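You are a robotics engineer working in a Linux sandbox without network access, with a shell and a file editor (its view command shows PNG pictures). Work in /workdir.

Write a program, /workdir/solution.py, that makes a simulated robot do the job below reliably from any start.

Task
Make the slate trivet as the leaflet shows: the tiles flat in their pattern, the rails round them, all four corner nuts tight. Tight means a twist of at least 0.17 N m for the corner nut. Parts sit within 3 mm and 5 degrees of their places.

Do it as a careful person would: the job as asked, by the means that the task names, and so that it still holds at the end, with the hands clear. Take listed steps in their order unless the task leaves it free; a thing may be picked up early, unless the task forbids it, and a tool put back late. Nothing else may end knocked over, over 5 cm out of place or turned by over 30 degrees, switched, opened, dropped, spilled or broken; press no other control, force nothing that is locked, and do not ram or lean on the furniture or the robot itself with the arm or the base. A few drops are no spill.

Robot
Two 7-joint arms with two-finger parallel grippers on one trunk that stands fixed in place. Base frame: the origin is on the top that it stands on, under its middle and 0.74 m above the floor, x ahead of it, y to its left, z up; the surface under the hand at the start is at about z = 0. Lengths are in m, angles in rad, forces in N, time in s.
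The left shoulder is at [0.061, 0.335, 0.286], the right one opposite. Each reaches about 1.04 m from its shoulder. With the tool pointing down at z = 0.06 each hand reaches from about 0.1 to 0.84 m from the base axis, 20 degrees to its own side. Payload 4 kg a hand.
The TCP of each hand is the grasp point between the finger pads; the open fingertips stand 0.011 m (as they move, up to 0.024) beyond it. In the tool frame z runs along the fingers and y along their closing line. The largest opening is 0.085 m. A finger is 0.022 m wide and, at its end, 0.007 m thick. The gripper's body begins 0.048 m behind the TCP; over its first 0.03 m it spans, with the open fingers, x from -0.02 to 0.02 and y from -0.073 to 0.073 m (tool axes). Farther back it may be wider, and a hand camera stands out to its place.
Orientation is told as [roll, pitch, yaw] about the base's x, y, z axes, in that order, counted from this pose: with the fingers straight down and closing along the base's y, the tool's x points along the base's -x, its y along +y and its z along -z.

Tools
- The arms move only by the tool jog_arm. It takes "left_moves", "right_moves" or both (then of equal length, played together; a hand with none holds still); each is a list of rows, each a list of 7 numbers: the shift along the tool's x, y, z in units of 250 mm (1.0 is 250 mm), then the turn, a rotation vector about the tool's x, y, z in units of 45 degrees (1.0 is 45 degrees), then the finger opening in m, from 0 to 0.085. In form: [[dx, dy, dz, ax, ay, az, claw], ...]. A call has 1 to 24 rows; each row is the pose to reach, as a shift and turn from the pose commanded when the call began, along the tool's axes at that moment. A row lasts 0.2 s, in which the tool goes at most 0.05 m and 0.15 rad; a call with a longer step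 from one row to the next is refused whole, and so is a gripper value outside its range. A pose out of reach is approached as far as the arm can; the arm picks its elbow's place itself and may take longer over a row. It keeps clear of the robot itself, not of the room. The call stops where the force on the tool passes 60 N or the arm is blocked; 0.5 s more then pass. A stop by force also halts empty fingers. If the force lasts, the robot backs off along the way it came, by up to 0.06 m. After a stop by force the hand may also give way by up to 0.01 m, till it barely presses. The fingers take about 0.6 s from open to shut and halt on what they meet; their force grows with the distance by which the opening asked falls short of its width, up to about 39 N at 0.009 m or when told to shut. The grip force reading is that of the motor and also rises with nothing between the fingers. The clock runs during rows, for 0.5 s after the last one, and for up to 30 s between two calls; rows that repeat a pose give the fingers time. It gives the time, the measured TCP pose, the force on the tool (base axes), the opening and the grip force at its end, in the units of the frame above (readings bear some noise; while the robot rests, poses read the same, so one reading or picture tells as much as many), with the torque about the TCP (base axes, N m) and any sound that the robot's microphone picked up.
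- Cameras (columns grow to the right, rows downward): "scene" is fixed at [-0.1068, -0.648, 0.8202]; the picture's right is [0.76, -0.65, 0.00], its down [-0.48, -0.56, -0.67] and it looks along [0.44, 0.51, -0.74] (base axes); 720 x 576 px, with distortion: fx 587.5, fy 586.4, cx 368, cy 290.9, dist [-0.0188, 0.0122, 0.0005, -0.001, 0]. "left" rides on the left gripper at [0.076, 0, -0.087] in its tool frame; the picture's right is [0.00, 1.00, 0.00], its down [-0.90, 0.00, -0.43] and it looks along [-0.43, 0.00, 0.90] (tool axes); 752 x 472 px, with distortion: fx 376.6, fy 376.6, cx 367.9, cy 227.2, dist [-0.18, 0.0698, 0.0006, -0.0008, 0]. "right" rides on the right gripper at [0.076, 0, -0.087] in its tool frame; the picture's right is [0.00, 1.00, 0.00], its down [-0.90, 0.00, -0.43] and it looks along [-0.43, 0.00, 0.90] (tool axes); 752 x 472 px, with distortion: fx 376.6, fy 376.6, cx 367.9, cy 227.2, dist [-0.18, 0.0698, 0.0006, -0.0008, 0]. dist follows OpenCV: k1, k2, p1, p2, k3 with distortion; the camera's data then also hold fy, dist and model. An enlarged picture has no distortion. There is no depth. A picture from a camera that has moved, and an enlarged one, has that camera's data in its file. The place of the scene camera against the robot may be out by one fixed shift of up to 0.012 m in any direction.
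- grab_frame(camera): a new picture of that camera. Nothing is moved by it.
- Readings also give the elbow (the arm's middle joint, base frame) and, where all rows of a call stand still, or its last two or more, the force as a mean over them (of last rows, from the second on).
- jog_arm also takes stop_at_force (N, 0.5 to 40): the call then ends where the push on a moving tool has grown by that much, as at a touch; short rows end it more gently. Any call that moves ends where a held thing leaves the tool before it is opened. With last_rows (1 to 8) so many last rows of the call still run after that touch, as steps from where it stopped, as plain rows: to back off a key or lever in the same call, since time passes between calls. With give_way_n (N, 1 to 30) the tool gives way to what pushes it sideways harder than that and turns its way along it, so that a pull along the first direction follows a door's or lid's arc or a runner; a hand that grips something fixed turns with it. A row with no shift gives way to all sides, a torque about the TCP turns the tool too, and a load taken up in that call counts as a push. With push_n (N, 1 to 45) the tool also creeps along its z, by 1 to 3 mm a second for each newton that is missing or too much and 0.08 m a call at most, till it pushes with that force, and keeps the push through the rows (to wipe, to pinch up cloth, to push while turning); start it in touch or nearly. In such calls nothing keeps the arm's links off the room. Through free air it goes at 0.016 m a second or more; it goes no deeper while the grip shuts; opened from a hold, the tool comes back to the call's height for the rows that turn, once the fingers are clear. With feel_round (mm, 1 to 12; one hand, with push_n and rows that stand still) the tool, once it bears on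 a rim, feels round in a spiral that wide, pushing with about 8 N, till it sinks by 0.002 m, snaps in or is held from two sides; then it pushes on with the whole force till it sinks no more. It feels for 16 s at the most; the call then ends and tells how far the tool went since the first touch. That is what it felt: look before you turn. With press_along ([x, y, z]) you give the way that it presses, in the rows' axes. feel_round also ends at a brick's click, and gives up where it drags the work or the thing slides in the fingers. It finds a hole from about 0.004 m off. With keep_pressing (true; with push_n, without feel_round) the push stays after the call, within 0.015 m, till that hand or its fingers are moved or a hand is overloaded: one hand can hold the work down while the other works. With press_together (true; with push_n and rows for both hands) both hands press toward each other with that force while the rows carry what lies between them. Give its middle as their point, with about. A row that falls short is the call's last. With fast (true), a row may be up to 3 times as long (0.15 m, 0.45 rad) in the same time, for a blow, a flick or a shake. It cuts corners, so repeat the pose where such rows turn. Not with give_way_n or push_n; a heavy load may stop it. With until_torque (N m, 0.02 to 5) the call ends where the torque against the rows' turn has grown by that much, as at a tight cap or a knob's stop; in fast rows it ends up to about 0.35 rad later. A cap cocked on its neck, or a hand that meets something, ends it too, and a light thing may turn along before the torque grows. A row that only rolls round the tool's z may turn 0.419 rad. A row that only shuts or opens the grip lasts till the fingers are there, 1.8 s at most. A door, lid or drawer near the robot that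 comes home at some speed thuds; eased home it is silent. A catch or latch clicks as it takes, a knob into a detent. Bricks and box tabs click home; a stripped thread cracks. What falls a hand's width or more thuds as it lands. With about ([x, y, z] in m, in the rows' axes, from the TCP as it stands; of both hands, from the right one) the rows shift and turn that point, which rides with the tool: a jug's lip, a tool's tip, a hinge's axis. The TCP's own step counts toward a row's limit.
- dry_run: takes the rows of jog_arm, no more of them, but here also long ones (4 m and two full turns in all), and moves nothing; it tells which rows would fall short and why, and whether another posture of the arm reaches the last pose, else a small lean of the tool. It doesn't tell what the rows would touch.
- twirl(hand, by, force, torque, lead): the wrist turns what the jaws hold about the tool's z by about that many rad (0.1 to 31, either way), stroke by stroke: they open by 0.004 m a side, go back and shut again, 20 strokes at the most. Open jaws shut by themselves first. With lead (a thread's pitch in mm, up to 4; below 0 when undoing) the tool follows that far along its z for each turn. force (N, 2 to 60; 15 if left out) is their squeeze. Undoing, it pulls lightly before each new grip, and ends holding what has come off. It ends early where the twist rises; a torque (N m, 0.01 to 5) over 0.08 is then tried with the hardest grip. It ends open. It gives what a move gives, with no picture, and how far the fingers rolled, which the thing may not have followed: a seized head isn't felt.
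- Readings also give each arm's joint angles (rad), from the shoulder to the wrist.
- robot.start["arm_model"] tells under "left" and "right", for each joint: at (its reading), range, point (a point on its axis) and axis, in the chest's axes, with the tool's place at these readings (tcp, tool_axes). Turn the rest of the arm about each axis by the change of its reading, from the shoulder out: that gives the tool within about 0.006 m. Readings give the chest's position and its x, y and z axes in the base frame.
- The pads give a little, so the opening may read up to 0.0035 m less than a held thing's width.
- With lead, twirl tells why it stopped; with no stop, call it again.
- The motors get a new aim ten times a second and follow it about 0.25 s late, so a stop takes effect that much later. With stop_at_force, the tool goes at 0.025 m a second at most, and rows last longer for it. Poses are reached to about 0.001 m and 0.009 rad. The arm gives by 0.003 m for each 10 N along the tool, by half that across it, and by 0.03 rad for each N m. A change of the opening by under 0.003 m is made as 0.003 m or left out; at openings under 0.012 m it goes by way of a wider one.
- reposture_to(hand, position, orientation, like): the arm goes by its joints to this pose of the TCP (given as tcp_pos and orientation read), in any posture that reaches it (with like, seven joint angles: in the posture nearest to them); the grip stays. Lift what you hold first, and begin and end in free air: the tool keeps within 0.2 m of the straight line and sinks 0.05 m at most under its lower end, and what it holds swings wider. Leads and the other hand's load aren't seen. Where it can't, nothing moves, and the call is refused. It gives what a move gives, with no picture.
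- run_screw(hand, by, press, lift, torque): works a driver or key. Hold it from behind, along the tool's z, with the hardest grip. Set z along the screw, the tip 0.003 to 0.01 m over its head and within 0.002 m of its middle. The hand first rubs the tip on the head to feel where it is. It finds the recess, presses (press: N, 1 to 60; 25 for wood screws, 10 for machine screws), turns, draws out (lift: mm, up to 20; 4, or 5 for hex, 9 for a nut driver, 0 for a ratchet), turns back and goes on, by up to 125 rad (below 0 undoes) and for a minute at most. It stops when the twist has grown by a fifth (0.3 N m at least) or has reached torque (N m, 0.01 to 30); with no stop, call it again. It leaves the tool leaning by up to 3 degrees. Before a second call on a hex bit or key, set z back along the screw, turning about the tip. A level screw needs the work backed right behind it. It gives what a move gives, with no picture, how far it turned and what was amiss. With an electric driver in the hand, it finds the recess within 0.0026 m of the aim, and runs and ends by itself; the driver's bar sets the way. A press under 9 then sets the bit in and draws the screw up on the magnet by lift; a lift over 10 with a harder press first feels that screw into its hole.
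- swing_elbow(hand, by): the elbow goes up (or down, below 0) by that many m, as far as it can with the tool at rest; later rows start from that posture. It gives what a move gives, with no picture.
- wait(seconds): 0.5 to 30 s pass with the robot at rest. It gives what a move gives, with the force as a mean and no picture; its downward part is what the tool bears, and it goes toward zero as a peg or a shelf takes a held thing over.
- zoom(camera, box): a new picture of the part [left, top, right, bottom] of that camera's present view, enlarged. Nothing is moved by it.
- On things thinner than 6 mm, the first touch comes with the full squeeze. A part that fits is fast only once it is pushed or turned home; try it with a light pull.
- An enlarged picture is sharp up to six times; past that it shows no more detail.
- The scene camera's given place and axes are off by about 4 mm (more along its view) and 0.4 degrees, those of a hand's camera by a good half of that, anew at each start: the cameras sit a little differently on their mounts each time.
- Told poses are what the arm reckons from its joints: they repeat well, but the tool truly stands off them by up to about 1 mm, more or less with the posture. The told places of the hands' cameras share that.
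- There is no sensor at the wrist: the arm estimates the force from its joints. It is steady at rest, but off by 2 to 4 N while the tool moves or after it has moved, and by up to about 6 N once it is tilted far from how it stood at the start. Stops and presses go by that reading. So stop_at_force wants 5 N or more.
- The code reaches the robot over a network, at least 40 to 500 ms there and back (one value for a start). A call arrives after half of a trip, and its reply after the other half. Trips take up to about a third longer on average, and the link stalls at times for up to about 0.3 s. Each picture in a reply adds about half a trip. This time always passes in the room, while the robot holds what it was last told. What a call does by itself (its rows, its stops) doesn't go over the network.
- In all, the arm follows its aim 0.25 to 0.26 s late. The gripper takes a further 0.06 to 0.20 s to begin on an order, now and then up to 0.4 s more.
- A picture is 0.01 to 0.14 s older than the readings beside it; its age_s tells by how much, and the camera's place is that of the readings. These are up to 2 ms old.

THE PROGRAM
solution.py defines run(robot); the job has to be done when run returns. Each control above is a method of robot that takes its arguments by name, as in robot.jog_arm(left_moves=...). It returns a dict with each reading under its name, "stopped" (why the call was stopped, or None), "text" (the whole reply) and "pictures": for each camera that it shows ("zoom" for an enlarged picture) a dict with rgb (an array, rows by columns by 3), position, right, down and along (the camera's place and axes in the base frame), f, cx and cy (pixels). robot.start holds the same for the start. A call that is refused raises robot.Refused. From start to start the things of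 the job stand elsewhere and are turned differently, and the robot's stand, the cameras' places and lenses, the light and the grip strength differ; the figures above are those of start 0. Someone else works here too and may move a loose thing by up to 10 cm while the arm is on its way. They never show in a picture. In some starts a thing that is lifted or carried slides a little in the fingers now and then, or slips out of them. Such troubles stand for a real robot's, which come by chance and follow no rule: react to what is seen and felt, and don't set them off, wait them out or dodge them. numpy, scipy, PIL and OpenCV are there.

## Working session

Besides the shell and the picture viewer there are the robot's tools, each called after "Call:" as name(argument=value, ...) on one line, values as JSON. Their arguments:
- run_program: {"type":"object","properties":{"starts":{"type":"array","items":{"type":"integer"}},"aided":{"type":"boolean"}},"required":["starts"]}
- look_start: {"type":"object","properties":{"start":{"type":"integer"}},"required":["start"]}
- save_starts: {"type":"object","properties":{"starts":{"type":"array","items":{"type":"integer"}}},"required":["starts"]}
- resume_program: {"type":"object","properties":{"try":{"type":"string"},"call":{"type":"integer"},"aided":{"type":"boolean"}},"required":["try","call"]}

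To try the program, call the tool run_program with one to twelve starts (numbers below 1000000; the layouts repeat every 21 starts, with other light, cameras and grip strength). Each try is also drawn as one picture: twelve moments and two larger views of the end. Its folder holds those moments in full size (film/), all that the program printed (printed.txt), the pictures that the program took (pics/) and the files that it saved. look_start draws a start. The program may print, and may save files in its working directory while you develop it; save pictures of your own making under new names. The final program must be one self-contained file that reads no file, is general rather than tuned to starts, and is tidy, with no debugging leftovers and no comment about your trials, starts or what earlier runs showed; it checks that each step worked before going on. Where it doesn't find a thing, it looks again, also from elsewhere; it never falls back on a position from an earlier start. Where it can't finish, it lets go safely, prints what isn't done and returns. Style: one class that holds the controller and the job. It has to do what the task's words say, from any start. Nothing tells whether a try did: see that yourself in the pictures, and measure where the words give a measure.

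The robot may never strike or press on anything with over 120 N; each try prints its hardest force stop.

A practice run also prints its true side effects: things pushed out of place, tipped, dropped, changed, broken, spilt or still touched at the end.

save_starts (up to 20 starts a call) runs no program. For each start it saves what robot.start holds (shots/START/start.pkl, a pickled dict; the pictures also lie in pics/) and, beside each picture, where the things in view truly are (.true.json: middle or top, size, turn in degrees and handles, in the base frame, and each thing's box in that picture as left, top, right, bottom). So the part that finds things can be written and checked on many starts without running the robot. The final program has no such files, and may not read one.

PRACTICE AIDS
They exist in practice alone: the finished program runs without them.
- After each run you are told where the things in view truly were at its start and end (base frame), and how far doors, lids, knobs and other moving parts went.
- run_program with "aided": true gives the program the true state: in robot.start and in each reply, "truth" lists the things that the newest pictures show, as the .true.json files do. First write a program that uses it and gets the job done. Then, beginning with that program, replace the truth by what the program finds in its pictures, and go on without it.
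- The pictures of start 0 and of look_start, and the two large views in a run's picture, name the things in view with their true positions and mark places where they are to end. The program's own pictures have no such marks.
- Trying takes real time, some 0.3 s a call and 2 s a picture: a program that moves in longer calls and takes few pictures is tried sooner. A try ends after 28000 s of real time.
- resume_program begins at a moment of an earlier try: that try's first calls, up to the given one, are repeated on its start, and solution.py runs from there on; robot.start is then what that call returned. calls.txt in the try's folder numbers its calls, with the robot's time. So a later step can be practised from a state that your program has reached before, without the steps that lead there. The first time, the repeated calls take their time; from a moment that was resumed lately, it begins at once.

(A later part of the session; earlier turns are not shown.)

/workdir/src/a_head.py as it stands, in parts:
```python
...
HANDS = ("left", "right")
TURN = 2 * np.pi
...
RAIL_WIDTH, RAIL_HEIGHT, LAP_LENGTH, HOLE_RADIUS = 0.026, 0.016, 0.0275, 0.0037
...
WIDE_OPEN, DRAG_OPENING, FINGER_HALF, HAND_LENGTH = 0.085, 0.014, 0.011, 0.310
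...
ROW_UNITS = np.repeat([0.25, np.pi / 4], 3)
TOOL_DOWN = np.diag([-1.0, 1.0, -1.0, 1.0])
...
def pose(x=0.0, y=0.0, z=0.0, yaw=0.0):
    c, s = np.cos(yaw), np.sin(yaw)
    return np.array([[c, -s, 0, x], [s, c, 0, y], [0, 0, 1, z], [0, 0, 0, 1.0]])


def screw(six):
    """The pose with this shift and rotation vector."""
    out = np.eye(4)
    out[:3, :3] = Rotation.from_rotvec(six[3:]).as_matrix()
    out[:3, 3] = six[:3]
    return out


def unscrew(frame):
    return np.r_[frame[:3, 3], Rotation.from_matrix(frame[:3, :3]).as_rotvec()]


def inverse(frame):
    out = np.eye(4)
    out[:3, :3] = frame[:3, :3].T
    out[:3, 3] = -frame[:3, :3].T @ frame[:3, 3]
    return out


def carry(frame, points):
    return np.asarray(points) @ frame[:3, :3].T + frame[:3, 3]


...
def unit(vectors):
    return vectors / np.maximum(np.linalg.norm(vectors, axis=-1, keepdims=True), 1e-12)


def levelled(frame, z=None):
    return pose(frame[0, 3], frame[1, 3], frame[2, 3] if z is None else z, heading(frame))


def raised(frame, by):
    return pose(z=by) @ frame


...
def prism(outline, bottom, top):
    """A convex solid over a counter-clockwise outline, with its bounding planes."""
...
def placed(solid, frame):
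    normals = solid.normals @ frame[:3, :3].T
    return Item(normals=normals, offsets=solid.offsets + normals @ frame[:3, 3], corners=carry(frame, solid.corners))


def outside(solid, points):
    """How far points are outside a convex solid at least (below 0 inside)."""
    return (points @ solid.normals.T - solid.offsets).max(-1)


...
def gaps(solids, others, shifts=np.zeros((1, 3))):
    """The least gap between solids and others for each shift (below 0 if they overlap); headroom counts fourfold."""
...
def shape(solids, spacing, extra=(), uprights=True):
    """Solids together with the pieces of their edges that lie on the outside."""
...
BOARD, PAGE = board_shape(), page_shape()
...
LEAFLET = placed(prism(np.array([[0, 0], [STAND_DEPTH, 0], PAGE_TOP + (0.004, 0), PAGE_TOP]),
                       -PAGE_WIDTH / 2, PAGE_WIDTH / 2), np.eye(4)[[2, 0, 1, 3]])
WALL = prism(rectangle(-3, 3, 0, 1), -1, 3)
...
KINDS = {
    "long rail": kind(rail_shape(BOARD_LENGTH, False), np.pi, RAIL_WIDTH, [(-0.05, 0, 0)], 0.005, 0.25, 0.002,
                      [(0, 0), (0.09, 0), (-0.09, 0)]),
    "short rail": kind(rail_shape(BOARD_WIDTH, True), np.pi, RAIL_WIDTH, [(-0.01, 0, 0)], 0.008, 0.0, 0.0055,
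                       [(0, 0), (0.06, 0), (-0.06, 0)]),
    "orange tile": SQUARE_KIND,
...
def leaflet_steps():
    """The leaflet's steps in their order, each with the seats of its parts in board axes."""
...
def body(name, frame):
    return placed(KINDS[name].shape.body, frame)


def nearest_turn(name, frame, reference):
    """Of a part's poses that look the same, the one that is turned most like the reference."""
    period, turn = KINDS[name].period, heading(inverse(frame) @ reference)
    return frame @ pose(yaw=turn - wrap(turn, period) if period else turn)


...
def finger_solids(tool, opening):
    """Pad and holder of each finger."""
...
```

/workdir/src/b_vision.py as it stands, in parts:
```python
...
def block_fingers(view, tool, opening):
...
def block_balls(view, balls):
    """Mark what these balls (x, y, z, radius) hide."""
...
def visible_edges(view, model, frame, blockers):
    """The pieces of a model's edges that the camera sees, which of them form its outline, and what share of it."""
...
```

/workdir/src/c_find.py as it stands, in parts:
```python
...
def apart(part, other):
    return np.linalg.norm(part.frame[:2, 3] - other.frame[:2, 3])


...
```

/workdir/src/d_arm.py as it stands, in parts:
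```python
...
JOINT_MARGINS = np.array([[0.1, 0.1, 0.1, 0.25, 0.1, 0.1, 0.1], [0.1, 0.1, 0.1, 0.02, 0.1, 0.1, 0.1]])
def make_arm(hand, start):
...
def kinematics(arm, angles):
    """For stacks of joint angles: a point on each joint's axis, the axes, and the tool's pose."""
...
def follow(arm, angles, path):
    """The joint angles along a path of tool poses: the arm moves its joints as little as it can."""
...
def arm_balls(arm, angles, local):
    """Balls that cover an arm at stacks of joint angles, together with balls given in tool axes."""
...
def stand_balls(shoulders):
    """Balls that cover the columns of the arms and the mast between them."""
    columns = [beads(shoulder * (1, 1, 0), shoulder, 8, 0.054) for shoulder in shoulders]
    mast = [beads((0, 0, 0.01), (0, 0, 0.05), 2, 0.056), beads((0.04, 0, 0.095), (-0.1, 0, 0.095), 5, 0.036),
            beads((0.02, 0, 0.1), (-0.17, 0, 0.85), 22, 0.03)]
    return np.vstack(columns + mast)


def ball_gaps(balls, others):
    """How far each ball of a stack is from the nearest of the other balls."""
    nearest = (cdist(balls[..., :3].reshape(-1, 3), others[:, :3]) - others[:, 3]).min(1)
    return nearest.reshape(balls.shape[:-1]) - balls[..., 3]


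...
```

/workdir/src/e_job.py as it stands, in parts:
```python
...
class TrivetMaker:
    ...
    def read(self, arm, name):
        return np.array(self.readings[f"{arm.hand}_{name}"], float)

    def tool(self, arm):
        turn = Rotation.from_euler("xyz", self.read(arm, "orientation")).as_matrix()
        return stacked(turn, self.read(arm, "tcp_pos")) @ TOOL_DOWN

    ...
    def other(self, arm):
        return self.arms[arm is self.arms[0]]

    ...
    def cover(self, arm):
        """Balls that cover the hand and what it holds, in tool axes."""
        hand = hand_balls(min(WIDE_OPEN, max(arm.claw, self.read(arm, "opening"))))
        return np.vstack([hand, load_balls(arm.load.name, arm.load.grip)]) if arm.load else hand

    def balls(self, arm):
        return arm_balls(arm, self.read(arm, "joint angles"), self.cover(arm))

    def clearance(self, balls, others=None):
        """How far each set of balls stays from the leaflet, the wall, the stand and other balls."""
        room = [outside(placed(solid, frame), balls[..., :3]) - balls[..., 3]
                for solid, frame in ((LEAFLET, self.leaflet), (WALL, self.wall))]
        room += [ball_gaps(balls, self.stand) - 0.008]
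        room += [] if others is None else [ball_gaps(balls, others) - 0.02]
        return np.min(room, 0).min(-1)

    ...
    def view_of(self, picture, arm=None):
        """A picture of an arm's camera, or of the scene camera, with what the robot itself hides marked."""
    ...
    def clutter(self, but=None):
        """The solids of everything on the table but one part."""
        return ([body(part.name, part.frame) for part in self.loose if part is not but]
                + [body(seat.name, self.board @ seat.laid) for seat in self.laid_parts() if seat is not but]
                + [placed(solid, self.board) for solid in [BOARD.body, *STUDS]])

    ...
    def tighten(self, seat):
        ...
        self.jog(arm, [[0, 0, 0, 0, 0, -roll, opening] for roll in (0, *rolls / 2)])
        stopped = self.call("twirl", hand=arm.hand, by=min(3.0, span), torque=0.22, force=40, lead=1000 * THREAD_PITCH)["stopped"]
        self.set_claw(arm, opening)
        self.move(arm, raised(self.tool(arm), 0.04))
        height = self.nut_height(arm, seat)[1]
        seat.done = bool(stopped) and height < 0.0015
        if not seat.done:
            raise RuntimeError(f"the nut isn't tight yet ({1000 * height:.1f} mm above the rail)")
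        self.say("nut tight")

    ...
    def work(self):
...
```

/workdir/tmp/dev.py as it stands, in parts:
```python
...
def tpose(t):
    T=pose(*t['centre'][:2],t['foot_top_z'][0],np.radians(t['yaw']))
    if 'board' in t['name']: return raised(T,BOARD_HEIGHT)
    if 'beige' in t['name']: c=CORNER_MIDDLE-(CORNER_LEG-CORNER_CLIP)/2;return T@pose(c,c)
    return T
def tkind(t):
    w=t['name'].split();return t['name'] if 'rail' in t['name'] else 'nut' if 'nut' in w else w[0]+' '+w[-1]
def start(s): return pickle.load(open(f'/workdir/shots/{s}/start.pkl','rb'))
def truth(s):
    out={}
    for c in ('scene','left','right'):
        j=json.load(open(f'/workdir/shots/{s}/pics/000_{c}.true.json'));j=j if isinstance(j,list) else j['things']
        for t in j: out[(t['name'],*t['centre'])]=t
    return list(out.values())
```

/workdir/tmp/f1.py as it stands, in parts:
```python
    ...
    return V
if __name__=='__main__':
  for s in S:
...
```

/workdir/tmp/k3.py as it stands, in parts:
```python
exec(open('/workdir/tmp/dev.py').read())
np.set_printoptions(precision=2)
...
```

```bash
cd /workdir; cat src/b_vision.py src/c_find.py
```

```text
# ---------------------------------------------------------------- pictures

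# Tones are the logs of brightness, of red over blue and of red over green.
TONE_MIX = np.array([[1 / 3, 1, 1], [1 / 3, 0, -1], [1 / 3, -1, 0]], np.float32)
STEP = 0.5


def make_view(picture, frame=None):
    """A picture with its camera."""
    if frame is None:
        frame = np.eye(4)
        axes = np.array([picture["right"], picture["down"], picture["along"]], float).T
        frame[:3, :3] = Rotation.from_matrix(axes).as_matrix()
        frame[:3, 3] = picture["position"]
    rgb = np.asarray(picture["rgb"], np.float32) + 12
    return Item(light=rgb ** 1.8, tones=np.log(rgb) @ TONE_MIX, frame=frame, blocked=np.zeros(rgb.shape[:2], np.uint8),
                focal=np.array([picture["f"], picture.get("fy", picture["f"])], float),
                centre=np.array([picture["cx"], picture["cy"]], float),
                dist=np.array(picture.get("dist", np.zeros(5)), float))


def project(view, points):
    """Pixels of points given in the base frame; what is behind the camera lands far outside."""
    local = (points - view.frame[:3, 3]) @ view.frame[:3, :3]
    depth = np.maximum(local[..., 2], 1e-3)
    x, y = np.clip(local[..., 0] / depth, -4, 4), np.clip(local[..., 1] / depth, -4, 4)
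    k1, k2, p1, p2, k3 = view.dist
    rr = x * x + y * y
    held = np.minimum(rr, 2.2)
    radial = 1 + held * (k1 + held * (k2 + held * k3))
    bent = np.stack([x * radial + 2 * p1 * x * y + p2 * (rr + 2 * x * x),
                     y * radial + p1 * (rr + 2 * y * y) + 2 * p2 * x * y], -1)
    return np.where(local[..., 2:] > 1e-3, bent * view.focal + view.centre, -1e4)


def on_level(view, pixels, z):
    """Where the rays through these pixels meet the level z."""
    matrix = np.array([[view.focal[0], 0, view.centre[0]], [0, view.focal[1], view.centre[1]], [0, 0, 1]])
    flat = cv2.undistortPointsIter(np.asarray(pixels, float).reshape(-1, 1, 2), matrix, view.dist, None, None,
                                   (3, 30, 1e-8)).reshape(-1, 2)
    rays = np.c_[flat, np.ones(len(flat))] @ view.frame[:3, :3].T
    return view.frame[:3, 3] + rays * ((z - view.frame[2, 3]) / np.minimum(rays[:, 2], -1e-3))[:, None]


def in_sight(view, pixels, border=4):
    height, width = view.blocked.shape
    x, y = pixels[..., 0], pixels[..., 1]
    inside = (x >= border) & (x < width - border) & (y >= border) & (y < height - border)
    return inside & (view.blocked[np.clip(y, 0, height - 1).astype(int), np.clip(x, 0, width - 1).astype(int)] == 0)


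def sample(image, pixels):
    grid = pixels.reshape(pixels.shape[0], -1, 2).astype(np.float32)
    values = cv2.remap(image, grid, None, cv2.INTER_LINEAR, borderMode=cv2.BORDER_REPLICATE)
    return values.reshape(*pixels.shape[:-1], *image.shape[2:])


def block_out(view, corners, grow=0):
    """Mark the convex hull of these points as hidden."""
    ahead = (corners - view.frame[:3, 3]) @ view.frame[:3, 2] > 0.01
    if ahead.sum() >= 3:
        hull = cv2.convexHull(project(view, corners[ahead]).round().astype(np.int32))
        cv2.fillConvexPoly(view.blocked, hull, 1)
        if grow:
            cv2.polylines(view.blocked, [hull], True, 1, 2 * grow)


def block_fingers(view, tool, opening):
    grow = int(round(view.focal[0] / 110))
    for solid in finger_solids(tool, opening):
        block_out(view, solid.corners, grow)
    root = tip_length(opening) - 0.036
    for sign in (1, -1):
        links = [(opening / 2 - 0.002, root), (opening / 2 + 0.030, root - 0.002), (0.074, -0.05), (0.0, -0.05)]
        block_out(view, carry(tool, [(x, sign * y, z) for y, z in links for x in (-0.018, 0.018)]), grow)


def block_balls(view, balls):
    """Mark what these balls (x, y, z, radius) hide."""
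    for *centre, radius in balls:
        away = centre - view.frame[:3, 3]
        if np.linalg.norm(away) > 1.2 * radius:
            across = unit(np.cross(away, view.frame[:3, 1]))
            ring = circle(0, 0, radius / np.sqrt(1 - radius ** 2 / (away @ away)), 12)
            block_out(view, centre + ring @ np.array([across, unit(np.cross(away, across))]))


def visible_edges(view, model, frame, blockers):
    """The pieces of a model's edges that the camera sees, which of them form its outline, and what share of it."""
    eye = carry(inverse(frame), view.frame[:3, 3])
    edges = model.edges
    sight = unit(eye - edges[:, :3])
    first, second = (sight * edges[:, 7:10]).sum(1), (sight * edges[:, 10:13]).sum(1)
    outline = (first > 0) != (second > 0)
    keep = outline | (np.minimum(first, second) > 0.12)
    keep &= np.abs((sight * edges[:, 3:6]).sum(1)) < 0.9
    for solid in model.solids:
        keep &= ~hides(solid, edges[:, :3], eye, -2 * BEVEL)
    outline |= edges[:, 13] != EDGE
    facing = max(1, (keep & outline).sum())
    for sign in (-1, 1):
        ends = carry(frame, edges[:, :3] + sign * edges[:, 3:6] * edges[:, 6:7])
        keep &= in_sight(view, project(view, ends))
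        for solid in blockers:
            keep &= ~hides(solid, ends, view.frame[:3, 3], 0.0004)
    return edges[keep], outline[keep], (keep & outline).sum() / facing


def edge_pixels(view, edges, frame):
    """Nine pixels along each piece of edge, and its normal in the picture."""
    spread = np.linspace(-1, 1, 9)[None, :, None]
    pixels = project(view, carry(frame, edges[:, None, :3] + spread * (edges[:, 3:6] * edges[:, 6:7])[:, None]))
    along = unit(pixels[:, -1] - pixels[:, 0])
    return pixels, np.c_[-along[:, 1], along[:, 0]]


def edge_responses(view, edges, pixels, normals, reach):
    """The contrast found across each piece of edge at each offset."""
    pad, count = 8, int(np.ceil(reach / STEP))
    offsets = np.arange(-count - pad, count + pad + 1) * STEP
    spots = pixels[:, None] + offsets[None, :, None, None] * normals[:, None, None]
    profile = sample(view.light, spots).mean(2)
    level = ndimage.uniform_filter1d(ndimage.maximum_filter1d(profile, 2 * pad + 1, axis=1), 3, axis=1)
    slopes = ndimage.gaussian_filter1d(profile, 1.5, axis=1, order=1) / level
    steps = 4 * np.linalg.norm(slopes @ TONE_MIX * (1, 1.6, 2.2), axis=2)
    lines = 14 * (ndimage.gaussian_filter1d(profile, 2.0, axis=1, order=2) / level).mean(2)
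    response = np.where(edges[:, 13:] == LINE, np.maximum(lines, 0), steps) * in_sight(view, spots[:, :, 4], 1)
    return offsets[pad:-pad], response[:, pad:-pad]


def best_match(jacobian, strengths, offsets, slack, finest):
    """The change of pose that lays most edge pieces on found edges, by a search from coarse to fine."""
    dice, index = np.random.default_rng(0), np.arange(len(jacobian))
    changes = np.vstack([np.zeros(6), dice.normal(size=(1500, 6)) * slack])
    width = max(finest, offsets[-1] / 6)
    while True:
        span = int(np.ceil(1.5 * width / STEP))
        dome = -0.4 * (np.arange(-span, span + 1) * STEP / width) ** 2
        near = ndimage.grey_dilation(strengths, structure=dome[None], mode="constant").clip(0)
        near[:, [0, -1]] = 0
        bins = np.clip((changes @ jacobian.T - offsets[0]) / STEP + 0.5, 0, len(offsets) - 1).astype(int)
        score = near[index, bins].sum(1) - 0.15 * ((changes / slack) ** 2).sum(1)
        changes = changes[np.argsort(-score)[:50]]
        if width <= finest:
            return changes[0]
        scaled = jacobian * slack / (0.6 * width)
        spread = np.linalg.cholesky(np.linalg.inv(scaled.T @ scaled / len(scaled) + 4 * np.eye(6)))
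        changes = np.vstack([changes, changes.repeat(30, 0) + dice.normal(size=(1500, 6)) @ spread.T * slack])
        width = max(finest, 0.6 * width)


def fit(view, model, frame, slack, blockers=()):
    """Fit a model to the edges of a picture.

    slack gives, for each shift and turn in the model's own axes, how far the guess may be out.
    The result holds the pose, the share of the outline that was found, and the pose's uncertainty.
    """
    slack, start = np.maximum(np.array(slack, float), 1e-7), frame
    finest = max(0.7, 0.00025 * view.focal[0] / np.linalg.norm(frame[:3, 3] - view.frame[:3, 3]))
    for stage, leeway in enumerate((slack, slack / 4, slack * 0)):
        edges, outline, whole = visible_edges(view, model, frame, blockers)
        if outline.sum() < 4:
            return Item(frame=start, share=0.0, whole=0.0, seen=0, doubt=slack)
        pixels, normals = edge_pixels(view, edges, frame)
        nudges = [project(view, carry(frame @ screw(1e-5 * axis), edges[:, :3])) for axis in np.eye(6)]
        jacobian = np.stack([((nudged - pixels[:, 4]) * normals).sum(1) / 1e-5 for nudged in nudges], 1)
        reach = min(70, 2.2 * np.linalg.norm(jacobian * leeway, axis=1).max() + 3 * finest)
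        offsets, response = edge_responses(view, edges, pixels, normals, reach)
        peaks = np.where(response >= ndimage.maximum_filter1d(response, 3), response, 0)
        strengths = peaks ** 2 / (peaks ** 2 + 0.1 ** 2) * np.where(outline, 1.0, 0.4)[:, None]
        if stage < 2:
            frame = frame @ screw(best_match(jacobian, strengths, offsets, leeway, finest))
    drift, change, index = unscrew(inverse(start) @ frame), np.zeros(6), np.arange(len(edges))
    for _ in range(6):
        nearness = np.exp(-0.5 * ((offsets - (jacobian @ change)[:, None]) / finest) ** 2)
        best = np.clip((strengths * nearness).argmax(1), 1, len(offsets) - 2)
        before, peak, after = (response[index, best + k] for k in (-1, 0, 1))
        found = offsets[best] + STEP * np.clip(0.5 * (before - after) / np.minimum(before - 2 * peak + after, -1e-6), -1, 1)
        miss = (found - jacobian @ change) / finest
        weight = strengths[index, best] / (1 + miss ** 2) ** 2 / finest ** 2
        normal = jacobian.T @ (weight[:, None] * jacobian) + np.diag(1 / slack ** 2)
        change = np.linalg.solve(normal, jacobian.T @ (weight * found) - drift / slack ** 2)
    good = (np.abs(miss) < 1.6) & (peaks[index, best] > 0.06)
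    return Item(frame=frame @ screw(change), share=good[outline].mean(), whole=whole, seen=int(outline.sum()), edges=edges,
                good=good, outline=outline, normals=normals, pixels=pixels[:, 4] + normals * found[:, None],
                doubt=np.sqrt(np.diag(np.linalg.inv(normal))))


def misses(view, result, frame):
    """By how many millimetres the edges found in a fit miss the model, were it at this pose."""
    points = carry(frame, result.edges[result.good, :3])
    across = ((project(view, points) - result.pixels[result.good]) * result.normals[result.good]).sum(1)
    return 1000 * across * np.linalg.norm(points - view.frame[:3, 3], axis=1) / view.focal[0]
# ---------------------------------------------------------------- finding things

# Lowest and highest tones of each thing against the bare table.
COLOURS = {name: np.array(ranges).T for name, ranges in {
    "table": [(-0.5, 0.25), (-0.08, 0.1), (-0.05, 0.05)],
    "board": [(-0.65, -0.1), (0.36, 0.68), (0.12, 0.28)],
    "long rail": [(-1.6, -0.3), (0.25, 0.95), (0.22, 0.65)],
    "short rail": [(-1.6, -0.3), (0.25, 0.95), (0.22, 0.65)],
    "orange tile": [(-0.85, -0.25), (0.55, 1.1), (0.29, 0.52)],
    "green tile": [(-1.2, -0.15), (-0.2, 0.05), (-0.35, -0.11)],
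    "beige tile": [(-0.6, 0.05), (0.14, 0.31), (0.02, 0.13)],
    "grey tile": [(-0.62, -0.2), (-0.18, -0.045), (-0.05, 0.03)],
    "black tile": [(-2.2, -0.72), (-0.15, 0.08), (-0.05, 0.07)],
    "nut": [(-1.7, 0.5), (0.3, 1.5), (-0.05, 0.38)],
}.items()}


def likeness(name, tones):
    low, high = COLOURS[name]
    return np.clip(np.minimum(tones - low, high - tones) / (0.2, 0.065, 0.05) + 1, 0, 1).min(-1)


def table_tint(view):
    """The tones of the bare table: the least warm of the bright colours in the picture."""
    tones = view.tones[::4, ::4][view.blocked[::4, ::4] == 0]
    tones = tones[tones[:, 0] > np.percentile(tones[:, 0], 95) - 0.4]
    return np.median(tones[np.abs(tones[:, 1] - np.percentile(tones[:, 1], 15)) < 0.08], 0)


def lighting(tones):
    """How bright the bare table would be where the table or the board shows these tones."""
    return tones[..., 0] + 0.35 * np.clip(tones[..., 1] / 0.5, 0, 1)


def chart(view, z, middle, radius, cell):
    """A picture laid out on the level z as seen from straight above, in tones against the table."""
    steps = np.arange(-radius, radius, cell)
    points = np.dstack(np.meshgrid(middle[0] + steps, middle[1] + steps, [z]))
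    pixels = project(view, points)
    seen = in_sight(view, pixels) & (unit(view.frame[:3, 3] - points)[..., 2] > 0.3)
    tones = sample(cv2.GaussianBlur(view.tones, (0, 0), 0.8), pixels) - view.tint.astype(np.float32)
    window = np.ones((2 * int(0.04 / cell) + 1,) * 2, np.uint8)
    light = cv2.dilate(np.where(seen, lighting(tones), -9).astype(np.float32), window)
    light = cv2.erode(np.where(seen, light, 9).astype(np.float32), window)
    bare = (seen & (np.abs(tones[..., 1]) < 0.1) & (tones[..., 0] > light - 0.1)).astype(np.float32)
    size = (int(0.12 / cell),) * 2
    tones[..., 1:] -= cv2.blur(tones[..., 1:] * bare[..., None], size) / (cv2.blur(bare, size)[..., None] + 0.05)
    tones[..., 0] -= np.maximum(light, -1.0)
    return Item(points=points, tones=tones, seen=seen, cell=cell)


def best_places(plan, evidence, model, period, band, least):
    """Poses, best first, where the evidence fills a model's outline and is lacking round it."""
    size = np.linalg.norm(model.outline, axis=1).max()
    steps = np.arange(-int((size + band) / plan.cell) - 1, int((size + band) / plan.cell) + 2) * plan.cell
    grid, column = np.dstack(np.meshgrid(steps, steps, [0.0])), prism(model.outline, -1, 1)
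    yaws = np.linspace(0, period, max(1, int(period * size / (0.7 * band))), endpoint=False)
    best, best_yaw = np.full(evidence.shape, -1.0, np.float32), np.zeros(evidence.shape)
    for yaw in yaws:
        distance = outside(placed(column, pose(yaw=yaw)), grid)
        inner, outer = distance < -0.15 * band, (distance > 0.3 * band) & (distance < 1.2 * band)
        kernel = (inner / inner.sum() - outer / outer.sum()).astype(np.float32)
        score = cv2.filter2D(evidence.astype(np.float32), -1, kernel, borderType=cv2.BORDER_CONSTANT)
        best_yaw[score > best] = yaw
        best = np.maximum(best, score)
    peaks = np.argwhere((best > least) & (best >= ndimage.maximum_filter(best, int(0.025 / plan.cell))))
    peaks = sorted(map(tuple, peaks), key=lambda peak: -best[peak])
    return [pose(*plan.points[peak][:2], 0, best_yaw[peak]) for peak in peaks[:8]]


def colour_fit(view, name, frame):
    """How well a part's top has its colour, how far that runs on past a side, and how bare its surroundings are."""
    model = KINDS[name].shape
    outline, normals = model.outline, model.body.normals[:-2, :2]
    middles = (outline + np.roll(outline, -1, 0)) / 2

    def tones_at(points, z):
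        pixels = project(view, carry(frame, np.c_[points, np.full(len(points), z)]))
        return sample(view.tones, pixels[None])[0] - view.tint, in_sight(view, pixels)

    ring, seen = tones_at(np.vstack([p + d * normals for p in (outline, middles) for d in (0.014, 0.024)]), 0)
    top, shown = tones_at(np.vstack([f * p for p in (outline, middles) for f in (0.45, 0.6, 0.75)]), model.top)
    if seen.sum() < 4 or shown.sum() < 4:
        return 0.0, 1.0, 0.0
    white = np.array([np.percentile(lighting(ring[seen]), 70), 0, 0])
    bare = np.maximum(likeness("table", ring[seen] - white), likeness("board", ring[seen] - white))
    beyond = [tones_at(middles + 0.008 * normals, z) for z in (0, model.top)]
    spill = np.min([likeness(name, tones - white) * visible for tones, visible in beyond], 0)
    return likeness(name, top[shown] - white).mean(), spill.max(), bare.mean() * (white[0] > -0.9)


def hue_fit(view, name, frame):
    """How much of a part's top has its hue, however bright it is."""
    model = KINDS[name].shape
    ring = np.vstack([model.outline, (model.outline + np.roll(model.outline, -1, 0)) / 2])
    points = np.vstack([np.c_[share * ring, np.full(len(ring), model.top)] for share in (0.45, 0.6, 0.75)])
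    pixels = project(view, carry(frame, points))
    tones = sample(view.tones, pixels[None])[0][in_sight(view, pixels)] - view.tint
    tones[:, 0] = COLOURS[name][:, 0].mean()
    return likeness(name, tones).mean() if len(tones) else 0.0


def find_parts(view, names, middle, radius, level=0.0, blockers=()):
    """The parts of these kinds that lie on a level within a square round the middle."""
    plan, found = chart(view, level + 0.008, middle, radius, 0.002), []
    for name in names:
        kind = KINDS[name]
        size = np.abs(kind.shape.outline).max()
        slack = (0.003, 0.003, 0.0005, 0, 0, min(0.08, 0.002 / size) if kind.period else 0)
        for guess in best_places(plan, likeness(name, plan.tones) * plan.seen, kind.shape, kind.period, 0.009, 0.42):
            result = fit(view, kind.shape, raised(guess, level), slack, blockers)
            match, spill, bare = colour_fit(view, name, result.frame)
            merit = result.share * result.whole * match * min(1.0, bare / 0.8) * (1 - 0.5 * spill)
            if result.share > 0.65 and result.whole > 0.85 and merit > 0.5:
                found.append(Item(name=name, frame=levelled(result.frame, level), merit=merit, size=size))
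    kept = []
    for part in sorted(found, key=lambda part: -part.merit - 3 * part.size):
        if not any(overlap(part, other) for other in kept):
            kept.append(part)
    return kept


def apart(part, other):
    return np.linalg.norm(part.frame[:2, 3] - other.frame[:2, 3])


def overlap(part, other):
    """Whether the middle of one of two parts lies within the other."""
    return any(outside(placed(prism(KINDS[a.name].shape.outline, -1, 1), levelled(a.frame)), b.frame[:3, 3]) < 0.003
               for a, b in ((part, other), (other, part)))


def fit_together(views, model, guess, slack, mounting):
    """Fit a thing that stands on the table to several pictures: its place and how many edges bear it out.

    The model's pose is the place times its mounting.
    """
    spread = np.array([0.01, 0.01, 0.05])
    fits = [(view, fit(view, model, guess @ mounting, slack)) for view in views]
    fits = [(view, result) for view, result in fits if result.share > 0.45]

    def moved(change):
        return guess @ pose(change[0], change[1], 0, change[2])

    def misfit(change):
        rows = [view.trust * misses(view, result, moved(change) @ mounting) for view, result in fits]
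        return np.concatenate(rows + [change / spread])

    change = least_squares(misfit, np.zeros(3), x_scale=spread, loss="soft_l1").x
    return moved(change), sum(view.trust * result.share ** 2 * result.seen for view, result in fits)


def find_board(views):
    """The pose of the bare board; None if it isn't seen."""
    plans = [chart(view, BOARD_HEIGHT, (0.35, 0), 0.6, 0.004) for view in views]
    weights = [plan.seen * view.trust for plan, view in zip(plans, views)]
    evidence = sum((2 * likeness("board", plan.tones) - 1) * weight for plan, weight in zip(plans, weights))
    found = [fit_together(views, BOARD, guess, (0.007, 0.007, 0, 0, 0, 0.04), pose(z=BOARD_HEIGHT))
             for guess in best_places(plans[0], evidence / (sum(weights) + 0.05), BOARD, np.pi, 0.014, 0.6)]
    place, support = max(found, key=lambda pair: pair[1], default=(None, 0))
    return raised(place, BOARD_HEIGHT) if support > 25 else None


def drawing_score(views, stances):
    """For each x, y and yaw of the leaflet, how many drawings on white paper are seen where they should be."""
    cell = [(0, 0), (0.02, 0.01), (-0.02, 0.01), (0.02, -0.01), (-0.02, -0.01),
            (0.058, -0.02), (-0.058, -0.02), (0.058, 0.005), (-0.058, 0.005)]
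    right, back, up = carry(PAGE_MOUNTING, [(x + dx, y + dy, 0) for x, y in PAGE_DRAWINGS for dx, dy in cell]).T
    x, y, yaw = stances.T[:, :, None]
    points = np.stack([x + right * np.cos(yaw) - back * np.sin(yaw), y + right * np.sin(yaw) + back * np.cos(yaw),
                       up + 0 * x], -1)
    total = 0
    for view in views:
        pixels = project(view, points).reshape(len(stances), -1, len(cell), 2)
        seen, tones = in_sight(view, pixels), sample(view.tones, pixels) - view.tint
        white = tones[..., 0] - 1.5 * np.abs(tones[..., 1])
        paper = np.where(seen[..., 5:], white[..., 5:], 1).min(2)
        ink = (np.clip((paper[..., None] - white[..., :5]) / 0.25 - 0.4, -0.5, 1) * seen[..., :5]).mean(2)
        total = total + (np.where(paper > -0.9, ink, -0.3) * seen[..., 5:].mean(2) ** 0.5).sum(1)
    return total


def find_leaflet(views, board):
    """The middle of the leaflet's foot (y toward its back) along a side of the board; None if it isn't seen."""
    dice = np.random.default_rng(0)
    along, back, turn = dice.uniform((-0.25, 0.09, -0.35), (0.25, 0.28, 0.35), (16000, 3)).T
    side = dice.choice([-1, 1], len(along))
    feet = carry(board, np.c_[along, back * side, 0 * along])
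    stances = np.c_[feet[:, :2], heading(board) + turn + np.pi * (side < 0)]
    for spread in np.outer((1, 1, 0.5, 0.25), (0.01, 0.01, 0.04)):
        stances = stances[np.argsort(-drawing_score(views, stances))[:100]]
        stances = np.vstack([stances, stances.repeat(20, 0) + dice.normal(size=(2000, 3)) * spread])
    scores = drawing_score(views, stances)
    if scores.max() < 4:
        return None
    x, y, yaw = stances[scores.argmax()]
    return fit_together(views, PAGE, pose(x, y, 0, yaw), (0.007, 0.003, 0.006, 0.008, 0.025, 0.012), PAGE_MOUNTING)[0]


def find_wall(views, leaflet):
    """The foot of the wall behind the leaflet (y into it), where the bright table ends; None if it isn't seen."""
    turns, depths = np.arange(-0.25, 0.25, 0.008), np.arange(0.12, 0.5, 0.004)
    grid = np.dstack(np.meshgrid(np.arange(-0.7, 0.7, 0.008), depths, [0.0]))
    scores = np.zeros((len(turns), len(depths) - 4))
    for view, (k, turn) in itertools.product(views, enumerate(turns)):
        pixels = project(view, carry(leaflet @ pose(yaw=turn), grid))
        tones, seen = sample(view.tones, pixels) - view.tint, in_sight(view, pixels)
        drop = tones[:-4, :, 0] - np.minimum(tones[3:-1, :, 0], tones[4:, :, 0])
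        table = (np.abs(tones[:-4, :, 1]) < 0.15) & (tones[:-4, :, 0] > -1.0)
        scores[k] += (np.clip(drop / 0.25 - 0.6, -0.6, 1) * table * seen[:-4] * seen[4:]).sum(1)
    k, row = np.unravel_index(scores.argmax(), scores.shape)
    return leaflet @ pose(yaw=turns[k]) @ pose(y=depths[row + 2]) if scores.max() > 15 else None
```

```bash
cd /workdir; ls runs/016_start1 runs/016_start1/pics | head -40; head -20 runs/016_start1/calls.txt; cat runs/016_start1/pics/*1_*.json | head -40; python - <<'P'
exec(open('tmp/dev.py').read())
s=start(1);print({k:(v if k not in('pictures','arm_model') else list(v)) for k,v in s.items()})
print({k:v for k,v in s['pictures']['left'].items() if k!='rgb'})
for t in truth(1): print(t)
P
```

```text
runs/016_start1:
calls.txt
d.pkl
d.png
d0.pkl
d0.png
d1.pkl
d1.png
d2.pkl
d2.png
d3.pkl
d3.png
d4.pkl
d4.png
d5.pkl
d5.png
d6.pkl
d6.png
d7.pkl
d7.png
d8.pkl
d8.png
film
film.png
pics
printed.txt
solution.py

runs/016_start1/pics:
068_left.json
068_left.png
076_left.json
076_left.png
083_left.json
083_left.png
090_left.json
090_left.png
097_left.json
097_left.png
104_left.json
1 11.3 s reposture_to
2 16.4 s reposture_to
3 17.7 s jog_arm
4 19.4 s jog_arm
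5 20.6 s jog_arm
6 25.6 s jog_arm
7 25.6 s grab_frame
8 27.4 s jog_arm
9 28.3 s jog_arm
10 30.0 s jog_arm
11 31.0 s jog_arm
12 31.0 s grab_frame
13 33.7 s jog_arm
14 34.5 s jog_arm
15 34.5 s grab_frame
16 35.3 s zoom
17 36.1 s jog_arm
18 38.1 s jog_arm
19 38.1 s grab_frame
20 39.2 s jog_arm
{"position": [0.4734, -0.0466, 0.1738], "right": [0.988, -0.1544, -0.0002], "down": [-0.1399, -0.8957, 0.422], "along": [-0.0653, -0.4169, -0.9066], "f": 376.6, "cx": 367.9, "cy": 227.2, "fy": 376.6, "dist": [-0.18, 0.0698, 0.0006, -0.0008, 0], "model": "radial", "age_s": 0.034}{'stopped': None, 'text': 'clock: 0.0\nleft_tcp_pos: [0.4157, 0.1963, 0.3189]\nleft_orientation: [0.0, 0.0, 0.0]\nleft_ft_force: [0.0, 0.0, 0.0]\nleft_torque: [0.0, 0.0, 0.0]\nleft_opening: 0.0851\nleft_grip_force: 0.1\nleft_joint angles: [-0.066, 0.215, -0.525, 1.609, 0.11, 1.347, 2.669]\nleft_elbow: [0.1458, 0.3421, 0.6981]\nright_tcp_pos: [0.4921, -0.2307, 0.2698]\nright_orientation: [0.002, -0.002, -0.002]\nright_ft_force: [0.0, 0.0, 0.0]\nright_torque: [0.0, 0.0, 0.0]\nright_opening: 0.0851\nright_grip_force: 0.0\nright_joint angles: [-0.435, 0.569, -1.08, 1.522, 0.508, 1.354, 2.45]\nright_elbow: [0.258, -0.431, 0.6431]\nchest position: [-0.0, -0.0001, 0.2858]\nchest axes: [[1.0, 0.0, 0.0], [0.0, 1.0, 0.0], [0.0, 0.0, 1.0]]', 'clock': 0.0, 'left_tcp_pos': [0.4157, 0.1963, 0.3189], 'left_orientation': [0.0, 0.0, 0.0], 'left_ft_force': [0.0, 0.0, 0.0], 'left_torque': [0.0, 0.0, 0.0], 'left_opening': 0.0851, 'left_grip_force': 0.1, 'left_joint angles': [-0.066, 0.215, -0.525, 1.609, 0.11, 1.347, 2.669], 'left_elbow': [0.1458, 0.3421, 0.6981], 'right_tcp_pos': [0.4921, -0.2307, 0.2698], 'right_orientation': [0.002, -0.002, -0.002], 'right_ft_force': [0.0, 0.0, 0.0], 'right_torque': [0.0, 0.0, 0.0], 'right_opening':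 0.0851, 'right_grip_force': 0.0, 'right_joint angles': [-0.435, 0.569, -1.08, 1.522, 0.508, 1.354, 2.45], 'right_elbow': [0.258, -0.431, 0.6431], 'chest position': [-0.0, -0.0001, 0.2858], 'chest axes': [[1.0, 0.0, 0.0], [0.0, 1.0, 0.0], [0.0, 0.0, 1.0]], 'pictures': ['scene', 'right', 'left'], 'arm_model': ['left', 'right']}
{'position': array([0.3398, 0.1968, 0.4061]), 'right': array([-0.001 ,  1.    ,  0.0013]), 'down': array([0.9029, 0.0004, 0.4299]), 'along': array([ 0.4299,  0.0016, -0.9029]), 'f': 376.6, 'cx': 367.9, 'cy': 227.2, 'fy': 376.6, 'dist': array([-0.18  ,  0.0698,  0.0006, -0.0008,  0.    ]), 'model': 'radial', 'age_s': 0.04}
{'name': 'trivet board', 'centre': [0.445, -0.001, 0.025], 'size': [0.276, 0.192, 0.049], 'yaw': -93.0, 'tilt': 0, 'foot_top_z': [0.0, 0.049], 'box': [452, -28, 774, 204]}
{'name': 'long rail', 'centre': [0.132, -0.043, 0.008], 'size': [0.276, 0.026, 0.016], 'yaw': 107.0, 'tilt': 0, 'foot_top_z': [0.0, 0.016]}
{'name': 'short rail', 'centre': [0.458, 0.197, 0.008], 'size': [0.192, 0.026, 0.016], 'yaw': 4.0, 'tilt': 0, 'foot_top_z': [0.0, 0.016], 'box': [747, 157, 761, 207]}
{'name': 'long rail', 'centre': [0.251, -0.008, 0.008], 'size': [0.276, 0.026, 0.016], 'yaw': -103.0, 'tilt': 0, 'foot_top_z': [0.0, 0.016]}
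{'name': 'short rail', 'centre': [0.44, -0.193, 0.008], 'size': [0.192, 0.026, 0.016], 'yaw': 2.0, 'tilt': 0, 'foot_top_z': [0.0, 0.016], 'box': [397, -30, 435, 186]}
{'name': 'orange square tile', 'centre': [0.566, 0.316, 0.006], 'size': [0.048, 0.048, 0.012], 'yaw': 34.0, 'tilt': 0, 'foot_top_z': [0.0, 0.012]}
{'name': 'orange square tile', 'centre': [0.574, -0.269, 0.006], 'size': [0.048, 0.048, 0.012], 'yaw': 38.0, 'tilt': 0, 'foot_top_z': [0.0, 0.012], 'box': [300, 185, 367, 249]}
{'name': 'green square tile', 'centre': [0.208, -0.466, 0.006], 'size': [0.048, 0.048, 0.012], 'yaw': 180.0, 'tilt': 0, 'foot_top_z': [0.0, 0.012]}
{'name': 'green square tile', 'centre': [0.68, 0.398, 0.006], 'size': [0.048, 0.048, 0.012], 'yaw': -173.0, 'tilt': 0, 'foot_top_z': [0.0, 0.012]}
{'name': 'beige corner tile', 'centre': [0.391, 0.307, 0.006], 'size': [0.064, 0.064, 0.012], 'yaw': -93.0, 'tilt': 0, 'foot_top_z': [0.0, 0.012]}
{'name': 'beige corner tile', 'centre': [0.408, -0.263, 0.006], 'size': [0.064, 0.064, 0.012], 'yaw': -100.0, 'tilt': 0, 'foot_top_z': [0.0, 0.012], 'box': [299, -2, 378, 89]}
{'name': 'beige corner tile', 'centre': [0.528, -0.388, 0.006], 'size': [0.064, 0.064, 0.012], 'yaw': 157.0, 'tilt': 0, 'foot_top_z': [0.0, 0.012], 'box': [176, 155, 254, 215]}
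{'name': 'beige corner tile', 'centre': [0.271, 0.343, 0.006], 'size': [0.064, 0.064, 0.012], 'yaw': -114.0, 'tilt': 0, 'foot_top_z': [0.0, 0.012]}
{'name': 'black end tile', 'centre': [0.171, -0.318, 0.006], 'size': [0.041, 0.069, 0.012], 'yaw': -11.0, 'tilt': 0, 'foot_top_z': [0.0, 0.012]}
{'name': 'grey end tile', 'centre': [0.206, 0.229, 0.006], 'size': [0.041, 0.069, 0.012], 'yaw': -155.0, 'tilt': 0, 'foot_top_z': [0.0, 0.012]}
{'name': 'grey end tile', 'centre': [0.459, 0.511, 0.006], 'size': [0.041, 0.069, 0.012], 'yaw': -56.0, 'tilt': 0, 'foot_top_z': [0.0, 0.012]}
```

```bash
cd /workdir; cat > tmp/mock.py <<'P'
import sys
exec(open('/workdir/tmp/dev.py').read())
exec(compile(open('/workdir/src/e_job.py').read(),'e_job.py','exec'))
ROOM=pickle.load(open('/workdir/tmp/room.pkl','rb'))
class Fake:
    class Refused(Exception): pass
    def __init__(s,n):
        s.n=n;s.start=start(n);s.arms={h:make_arm(h,s.start) for h in HANDS};s.q={h:np.array(s.start[h+'_joint angles']) for h in HANDS}
        s.open={h:.085 for h in HANDS};s.held={h:None for h in HANDS};s.clock=0;s.board,s.leaflet,s.wall=ROOM[n];s.calls=0;s.pics=0;s.repost=0
        s.parts=[Item(name=tkind(t),frame=tpose(t)) for t in truth(n) if 'board' not in t['name']]
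        rng=np.random.default_rng(n);hull=Delaunay([p.frame[:2,3] for p in s.parts]);s.job=None;s.minroom=(1,None);s.drags=0
        stand=stand_balls([a.shoulder for a in s.arms.values()])
        for name in KINDS:
            need=sum(x.name==name for st in leaflet_steps() for x in st)-sum(p.name==name for p in s.parts)
            while need>0:
                f=pose(*rng.uniform((0,-.8),(.9,.8)),0,rng.uniform(0,6))
                if hull.find_simplex(f[:2,3])<0: continue
                o=[body(p.name,p.frame) for p in s.parts]+[placed(prism(BOARD.outline,-1,1),s.board),placed(LEAFLET,s.leaflet),placed(WALL,s.wall)]
                if gaps([body(name,f)],o)[0]>.02 and ball_gaps(np.r_[f[:3,3],.04][None],stand).min()>0: s.parts.append(Item(name=name,frame=f));need-=1
    def T(s,h): return kinematics(s.arms[h],s.q[h])[2]
    def reply(s,stopped=None):
        s.calls+=1;d={'clock':s.clock,'stopped':stopped,'pictures':{}}
        for h in HANDS:
            T=s.T(h);d[h+'_tcp_pos']=T[:3,3];d[h+'_orientation']=Rotation.from_matrix((T@TOOL_DOWN)[:3,:3]).as_euler('xyz');d[h+'_joint angles']=s.q[h];d[h+'_opening']=s.open[h];d[h+'_grip_force']=22 if s.held[h] else 0
        return d
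    def watch(s,h):
        j=s.job
        if j is None or j.leaflet is None: return
        a=j.arms[HANDS.index(h)];b=j.other(a)
        r=j.clearance(arm_balls(a,s.q[h],j.cover(a)),arm_balls(b,s.q[b.hand],j.cover(b)))
        if r<s.minroom[0]: s.minroom=(round(float(r),3),round(s.clock))
    def jog_arm(s,left_moves=None,right_moves=None,stop_at_force=None):
        h='left' if left_moves else 'right';rows=np.array(left_moves or right_moves);a=s.arms[h];T0=s.T(h);prev=np.eye(4);stopped=None
        if len(rows)>24: raise s.Refused('too many rows')
        for r in rows:
            F=screw(r[:6]*ROW_UNITS);d=unscrew(inverse(prev)@F);prev=F
            roll=np.abs(d[:5]).max()<1e-5
            if np.linalg.norm(d[:3])>.05 or np.linalg.norm(d[3:])>(.419 if roll else .15) or not 0<=r[6]<=.085: raise s.Refused(f'step {d} {r[6]}')
        for r in rows:
            before=s.T(h);G=T0@screw(r[:6]*ROW_UNITS)
            dt=.2 if not stop_at_force else max(.2,np.linalg.norm(G[:3,3]-before[:3,3])/.025)
            touch=None
            if not s.held[h] and abs(s.open[h]-DRAG_OPENING)<1e-3:
                low=np.vstack([f.corners for f in finger_solids(G,s.open[h])]);low=low[low[:,2]<low[:,2].min()+1e-4].mean(0)
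                for p in s.parts:
                    if outside(body(p.name,p.frame),low)<1e-4: touch=p
                if touch and stop_at_force: G=raised(G,touch.frame[2,3]+KINDS[touch.name].shape.top-low[2]);stopped='touch'
            q=follow(a,s.q[h],[G,G])[-1];lim=a.limits-JOINT_MARGINS*[[1],[-1]]
            if (q<lim[0]).any() or (q>lim[1]).any(): print('  LIMIT',h,q)
            s.q[h]=np.clip(q,*lim);s.clock+=dt;T=s.T(h);s.watch(h)
            if touch and not stop_at_force: touch.frame=pose(*(T[:2,3]-before[:2,3]))@touch.frame
            if s.held[h]:
                p,g=s.held[h];p.frame=T@g
                if r[6]>KINDS[p.name].width:
                    s.held[h]=None;on=outside(prism(BOARD.outline,-1,1),carry(inverse(s.board),p.frame[:3,3]))<0
                    z=(s.board[2,3]+(RAIL_HEIGHT if p.name=='nut' else 0)) if on else 0
                    if p.name=='nut' and on: z=max(z,p.z-(getattr(p,'turned',0))/TURN*.001) if hasattr(p,'z') else z+.006;p.z=z;p.turned=0
                    p.frame=levelled(p.frame,z);s.clock+=.3
                elif p.name=='nut' and hasattr(p,'z'): p.turned+=unscrew(inverse(before)@T)[5]
            elif r[6]==0:
                for p in s.parts:
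                    if outside(prism(KINDS[p.name].shape.outline,-.01,.035),carry(inverse(p.frame),carry(T,(0,0,.02))))<0: s.held[h]=(p,inverse(T)@p.frame)
                s.clock+=.5
            s.open[h]=KINDS[s.held[h][0].name].width if s.held[h] else r[6]
            if stopped: s.drags+=1;break
        s.clock+=.5+.35
        return s.reply(stopped)
    def reposture_to(s,hand,position,orientation,like):
        q0=s.q[hand];s.repost+=1
        for q in np.linspace(q0,like,15): s.q[hand]=q;s.watch(hand)
        s.clock+=np.abs(q0-like).max()/.33+1;return s.reply()
    def twirl(s,hand,**k): s.clock+=6;return s.reply('tight')
    def wait(s,seconds): s.clock+=seconds;return s.reply()
class Mock(TrivetMaker):
    verbose=False
    def say(self,t):
        if self.verbose or not(' laid' in str(t) or 'nut tight' in str(t)): super().say(t)
    def find_room(self):
        r=self.robot;r.job=self;self.board,self.leaflet,self.wall=r.board,r.leaflet,r.wall
        for arm in self.arms:
            view=self.view_of(r.start['pictures'][arm.hand],arm)
            arm.blank=Item(**{**vars(view),"frame":inverse(self.tool(arm))@view.frame,"blocked":0*view.blocked});block_fingers(arm.blank,np.eye(4),WIDE_OPEN)
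        self.table_points+=list(carry(self.board,BOARD.body.corners)[:,:2])
    def look(self,arm):
        self.robot.clock+=.5;self.robot.pics+=1
        v=Item(**{**vars(arm.blank),'frame':self.tool(arm)@arm.blank.frame,'blocked':0*arm.blank.blocked,'trust':1});v.told=v.frame
        block_balls(v,self.balls(self.other(arm)));block_fingers(v,self.tool(arm),self.read(arm,'opening'));return v
    def locate_board(self,*a,**k): self.board_in_doubt=False
    def check_load(self,*a): pass
    def spot(self,view,part,guesses=()):
        p=min((p for p in self.robot.parts if p.name==part.name),key=lambda p:apart(p,part))
        w=visible_edges(view,KINDS[p.name].shape,p.frame,self.clutter(part))[2]
        if w<.3: print('  poor view',part.name,w)
        part.frame=nearest_turn(p.name,p.frame,part.frame);return apart(p,part)<.005
    def nut_height(self,arm,seat):
        p=min((p for p in self.robot.parts if p.name=='nut'),key=lambda p:apart(p,Item(frame=self.board@seat.frame)))
        return p.frame[:3,3],p.frame[2,3]-self.board[2,3]-RAIL_HEIGHT
    def deliver(self,arm,seats):
        if arm.load.relay: self.say(f'relay {arm.load.name}')
        return super().deliver(arm,seats)
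    def better_place(self,part):
        s=super().better_place(part);self.say(f'pre-drag {part.name} {part.frame[:2,3]} by {s}');return s
def mock(n,verbose=False):
    global find_parts,fit,misses,fit_together
    r=Fake(n)
    def find_parts(view,names,middle,radius,**k):
        out=[]
        for p in r.parts:
            if p.name in names and p.frame[2,3]<.003 and np.abs(p.frame[:2,3]-middle).max()<radius and not any(h and h[0] is p for h in r.held.values()):
                if visible_edges(view,KINDS[p.name].shape,p.frame,[])[2]>.85 and unit(view.frame[:3,3]-p.frame[:3,3])[2]>.5: out.append(Item(name=p.name,frame=p.frame.copy()))
        return out
    def fit(view,model,frame,*a): return Item(share=1,frame=frame,good=np.zeros(1,bool),edges=np.zeros((1,14)))
    def misses(*a): return np.zeros(3)
    def fit_together(v,m,g,*a): return g,0
    j=Mock(r);j.verbose=verbose;t=time.process_time();j.work()
    print(f'== start {n}: clock {r.clock:.0f} cpu {time.process_time()-t:.0f} calls {r.calls} pics {r.pics} repost {r.repost} drags {r.drags} minroom {r.minroom}',flush=True)
    return j
if __name__=='__main__':
    v='-v' in sys.argv
    for n in [int(a) for a in sys.argv[1:] if a!='-v']: mock(n,v)
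P
time python tmp/mock.py 1 -v 2>&1 | tail -50
```

```text
   84.5 s  long rail laid, 0.0 mm and 0.0 degrees off
   92.2 s  the left hand has no clear way
  107.4 s  long rail laid, 1.1 mm and 0.1 degrees off
  132.7 s  orange tile laid, 0.0 mm and 0.0 degrees off
  158.4 s  orange tile laid, 0.0 mm and 0.0 degrees off
  187.9 s  green tile laid, 0.0 mm and 0.0 degrees off
  217.2 s  green tile laid, 0.0 mm and 0.0 degrees off
  241.0 s  beige tile laid, 0.0 mm and 0.0 degrees off
  266.1 s  beige tile laid, 0.0 mm and 0.0 degrees off
  297.2 s  beige tile laid, 0.0 mm and 0.0 degrees off
  328.1 s  beige tile laid, 0.0 mm and 0.0 degrees off
  351.8 s  black tile laid, 0.0 mm and 0.0 degrees off
  361.3 s  relay black tile
  405.3 s  black tile laid, 0.0 mm and 0.0 degrees off
  428.5 s  grey tile laid, 0.0 mm and 0.0 degrees off
  459.6 s  grey tile laid, 0.0 mm and 0.0 degrees off
  474.8 s  short rail laid, 0.0 mm and 0.0 degrees off
  491.1 s  short rail laid, 0.0 mm and 0.0 degrees off
  507.1 s  nut laid, 0.0 mm and 0.0 degrees off
  595.1 s  nut tight
  610.7 s  nut laid, 0.0 mm and 0.0 degrees off
  700.7 s  nut tight
  721.7 s  nut laid, 0.0 mm and 0.0 degrees off
  816.4 s  nut tight
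  836.5 s  nut laid, 0.0 mm and 0.0 degrees off
  924.5 s  nut tight
  928.2 s  the trivet is finished
== start 1: clock 928 cpu 13 calls 354 pics 89 repost 5 drags 12 minroom (0.005, 357)
real	0m12.777s
user	0m12.963s
sys	0m0.296s
```

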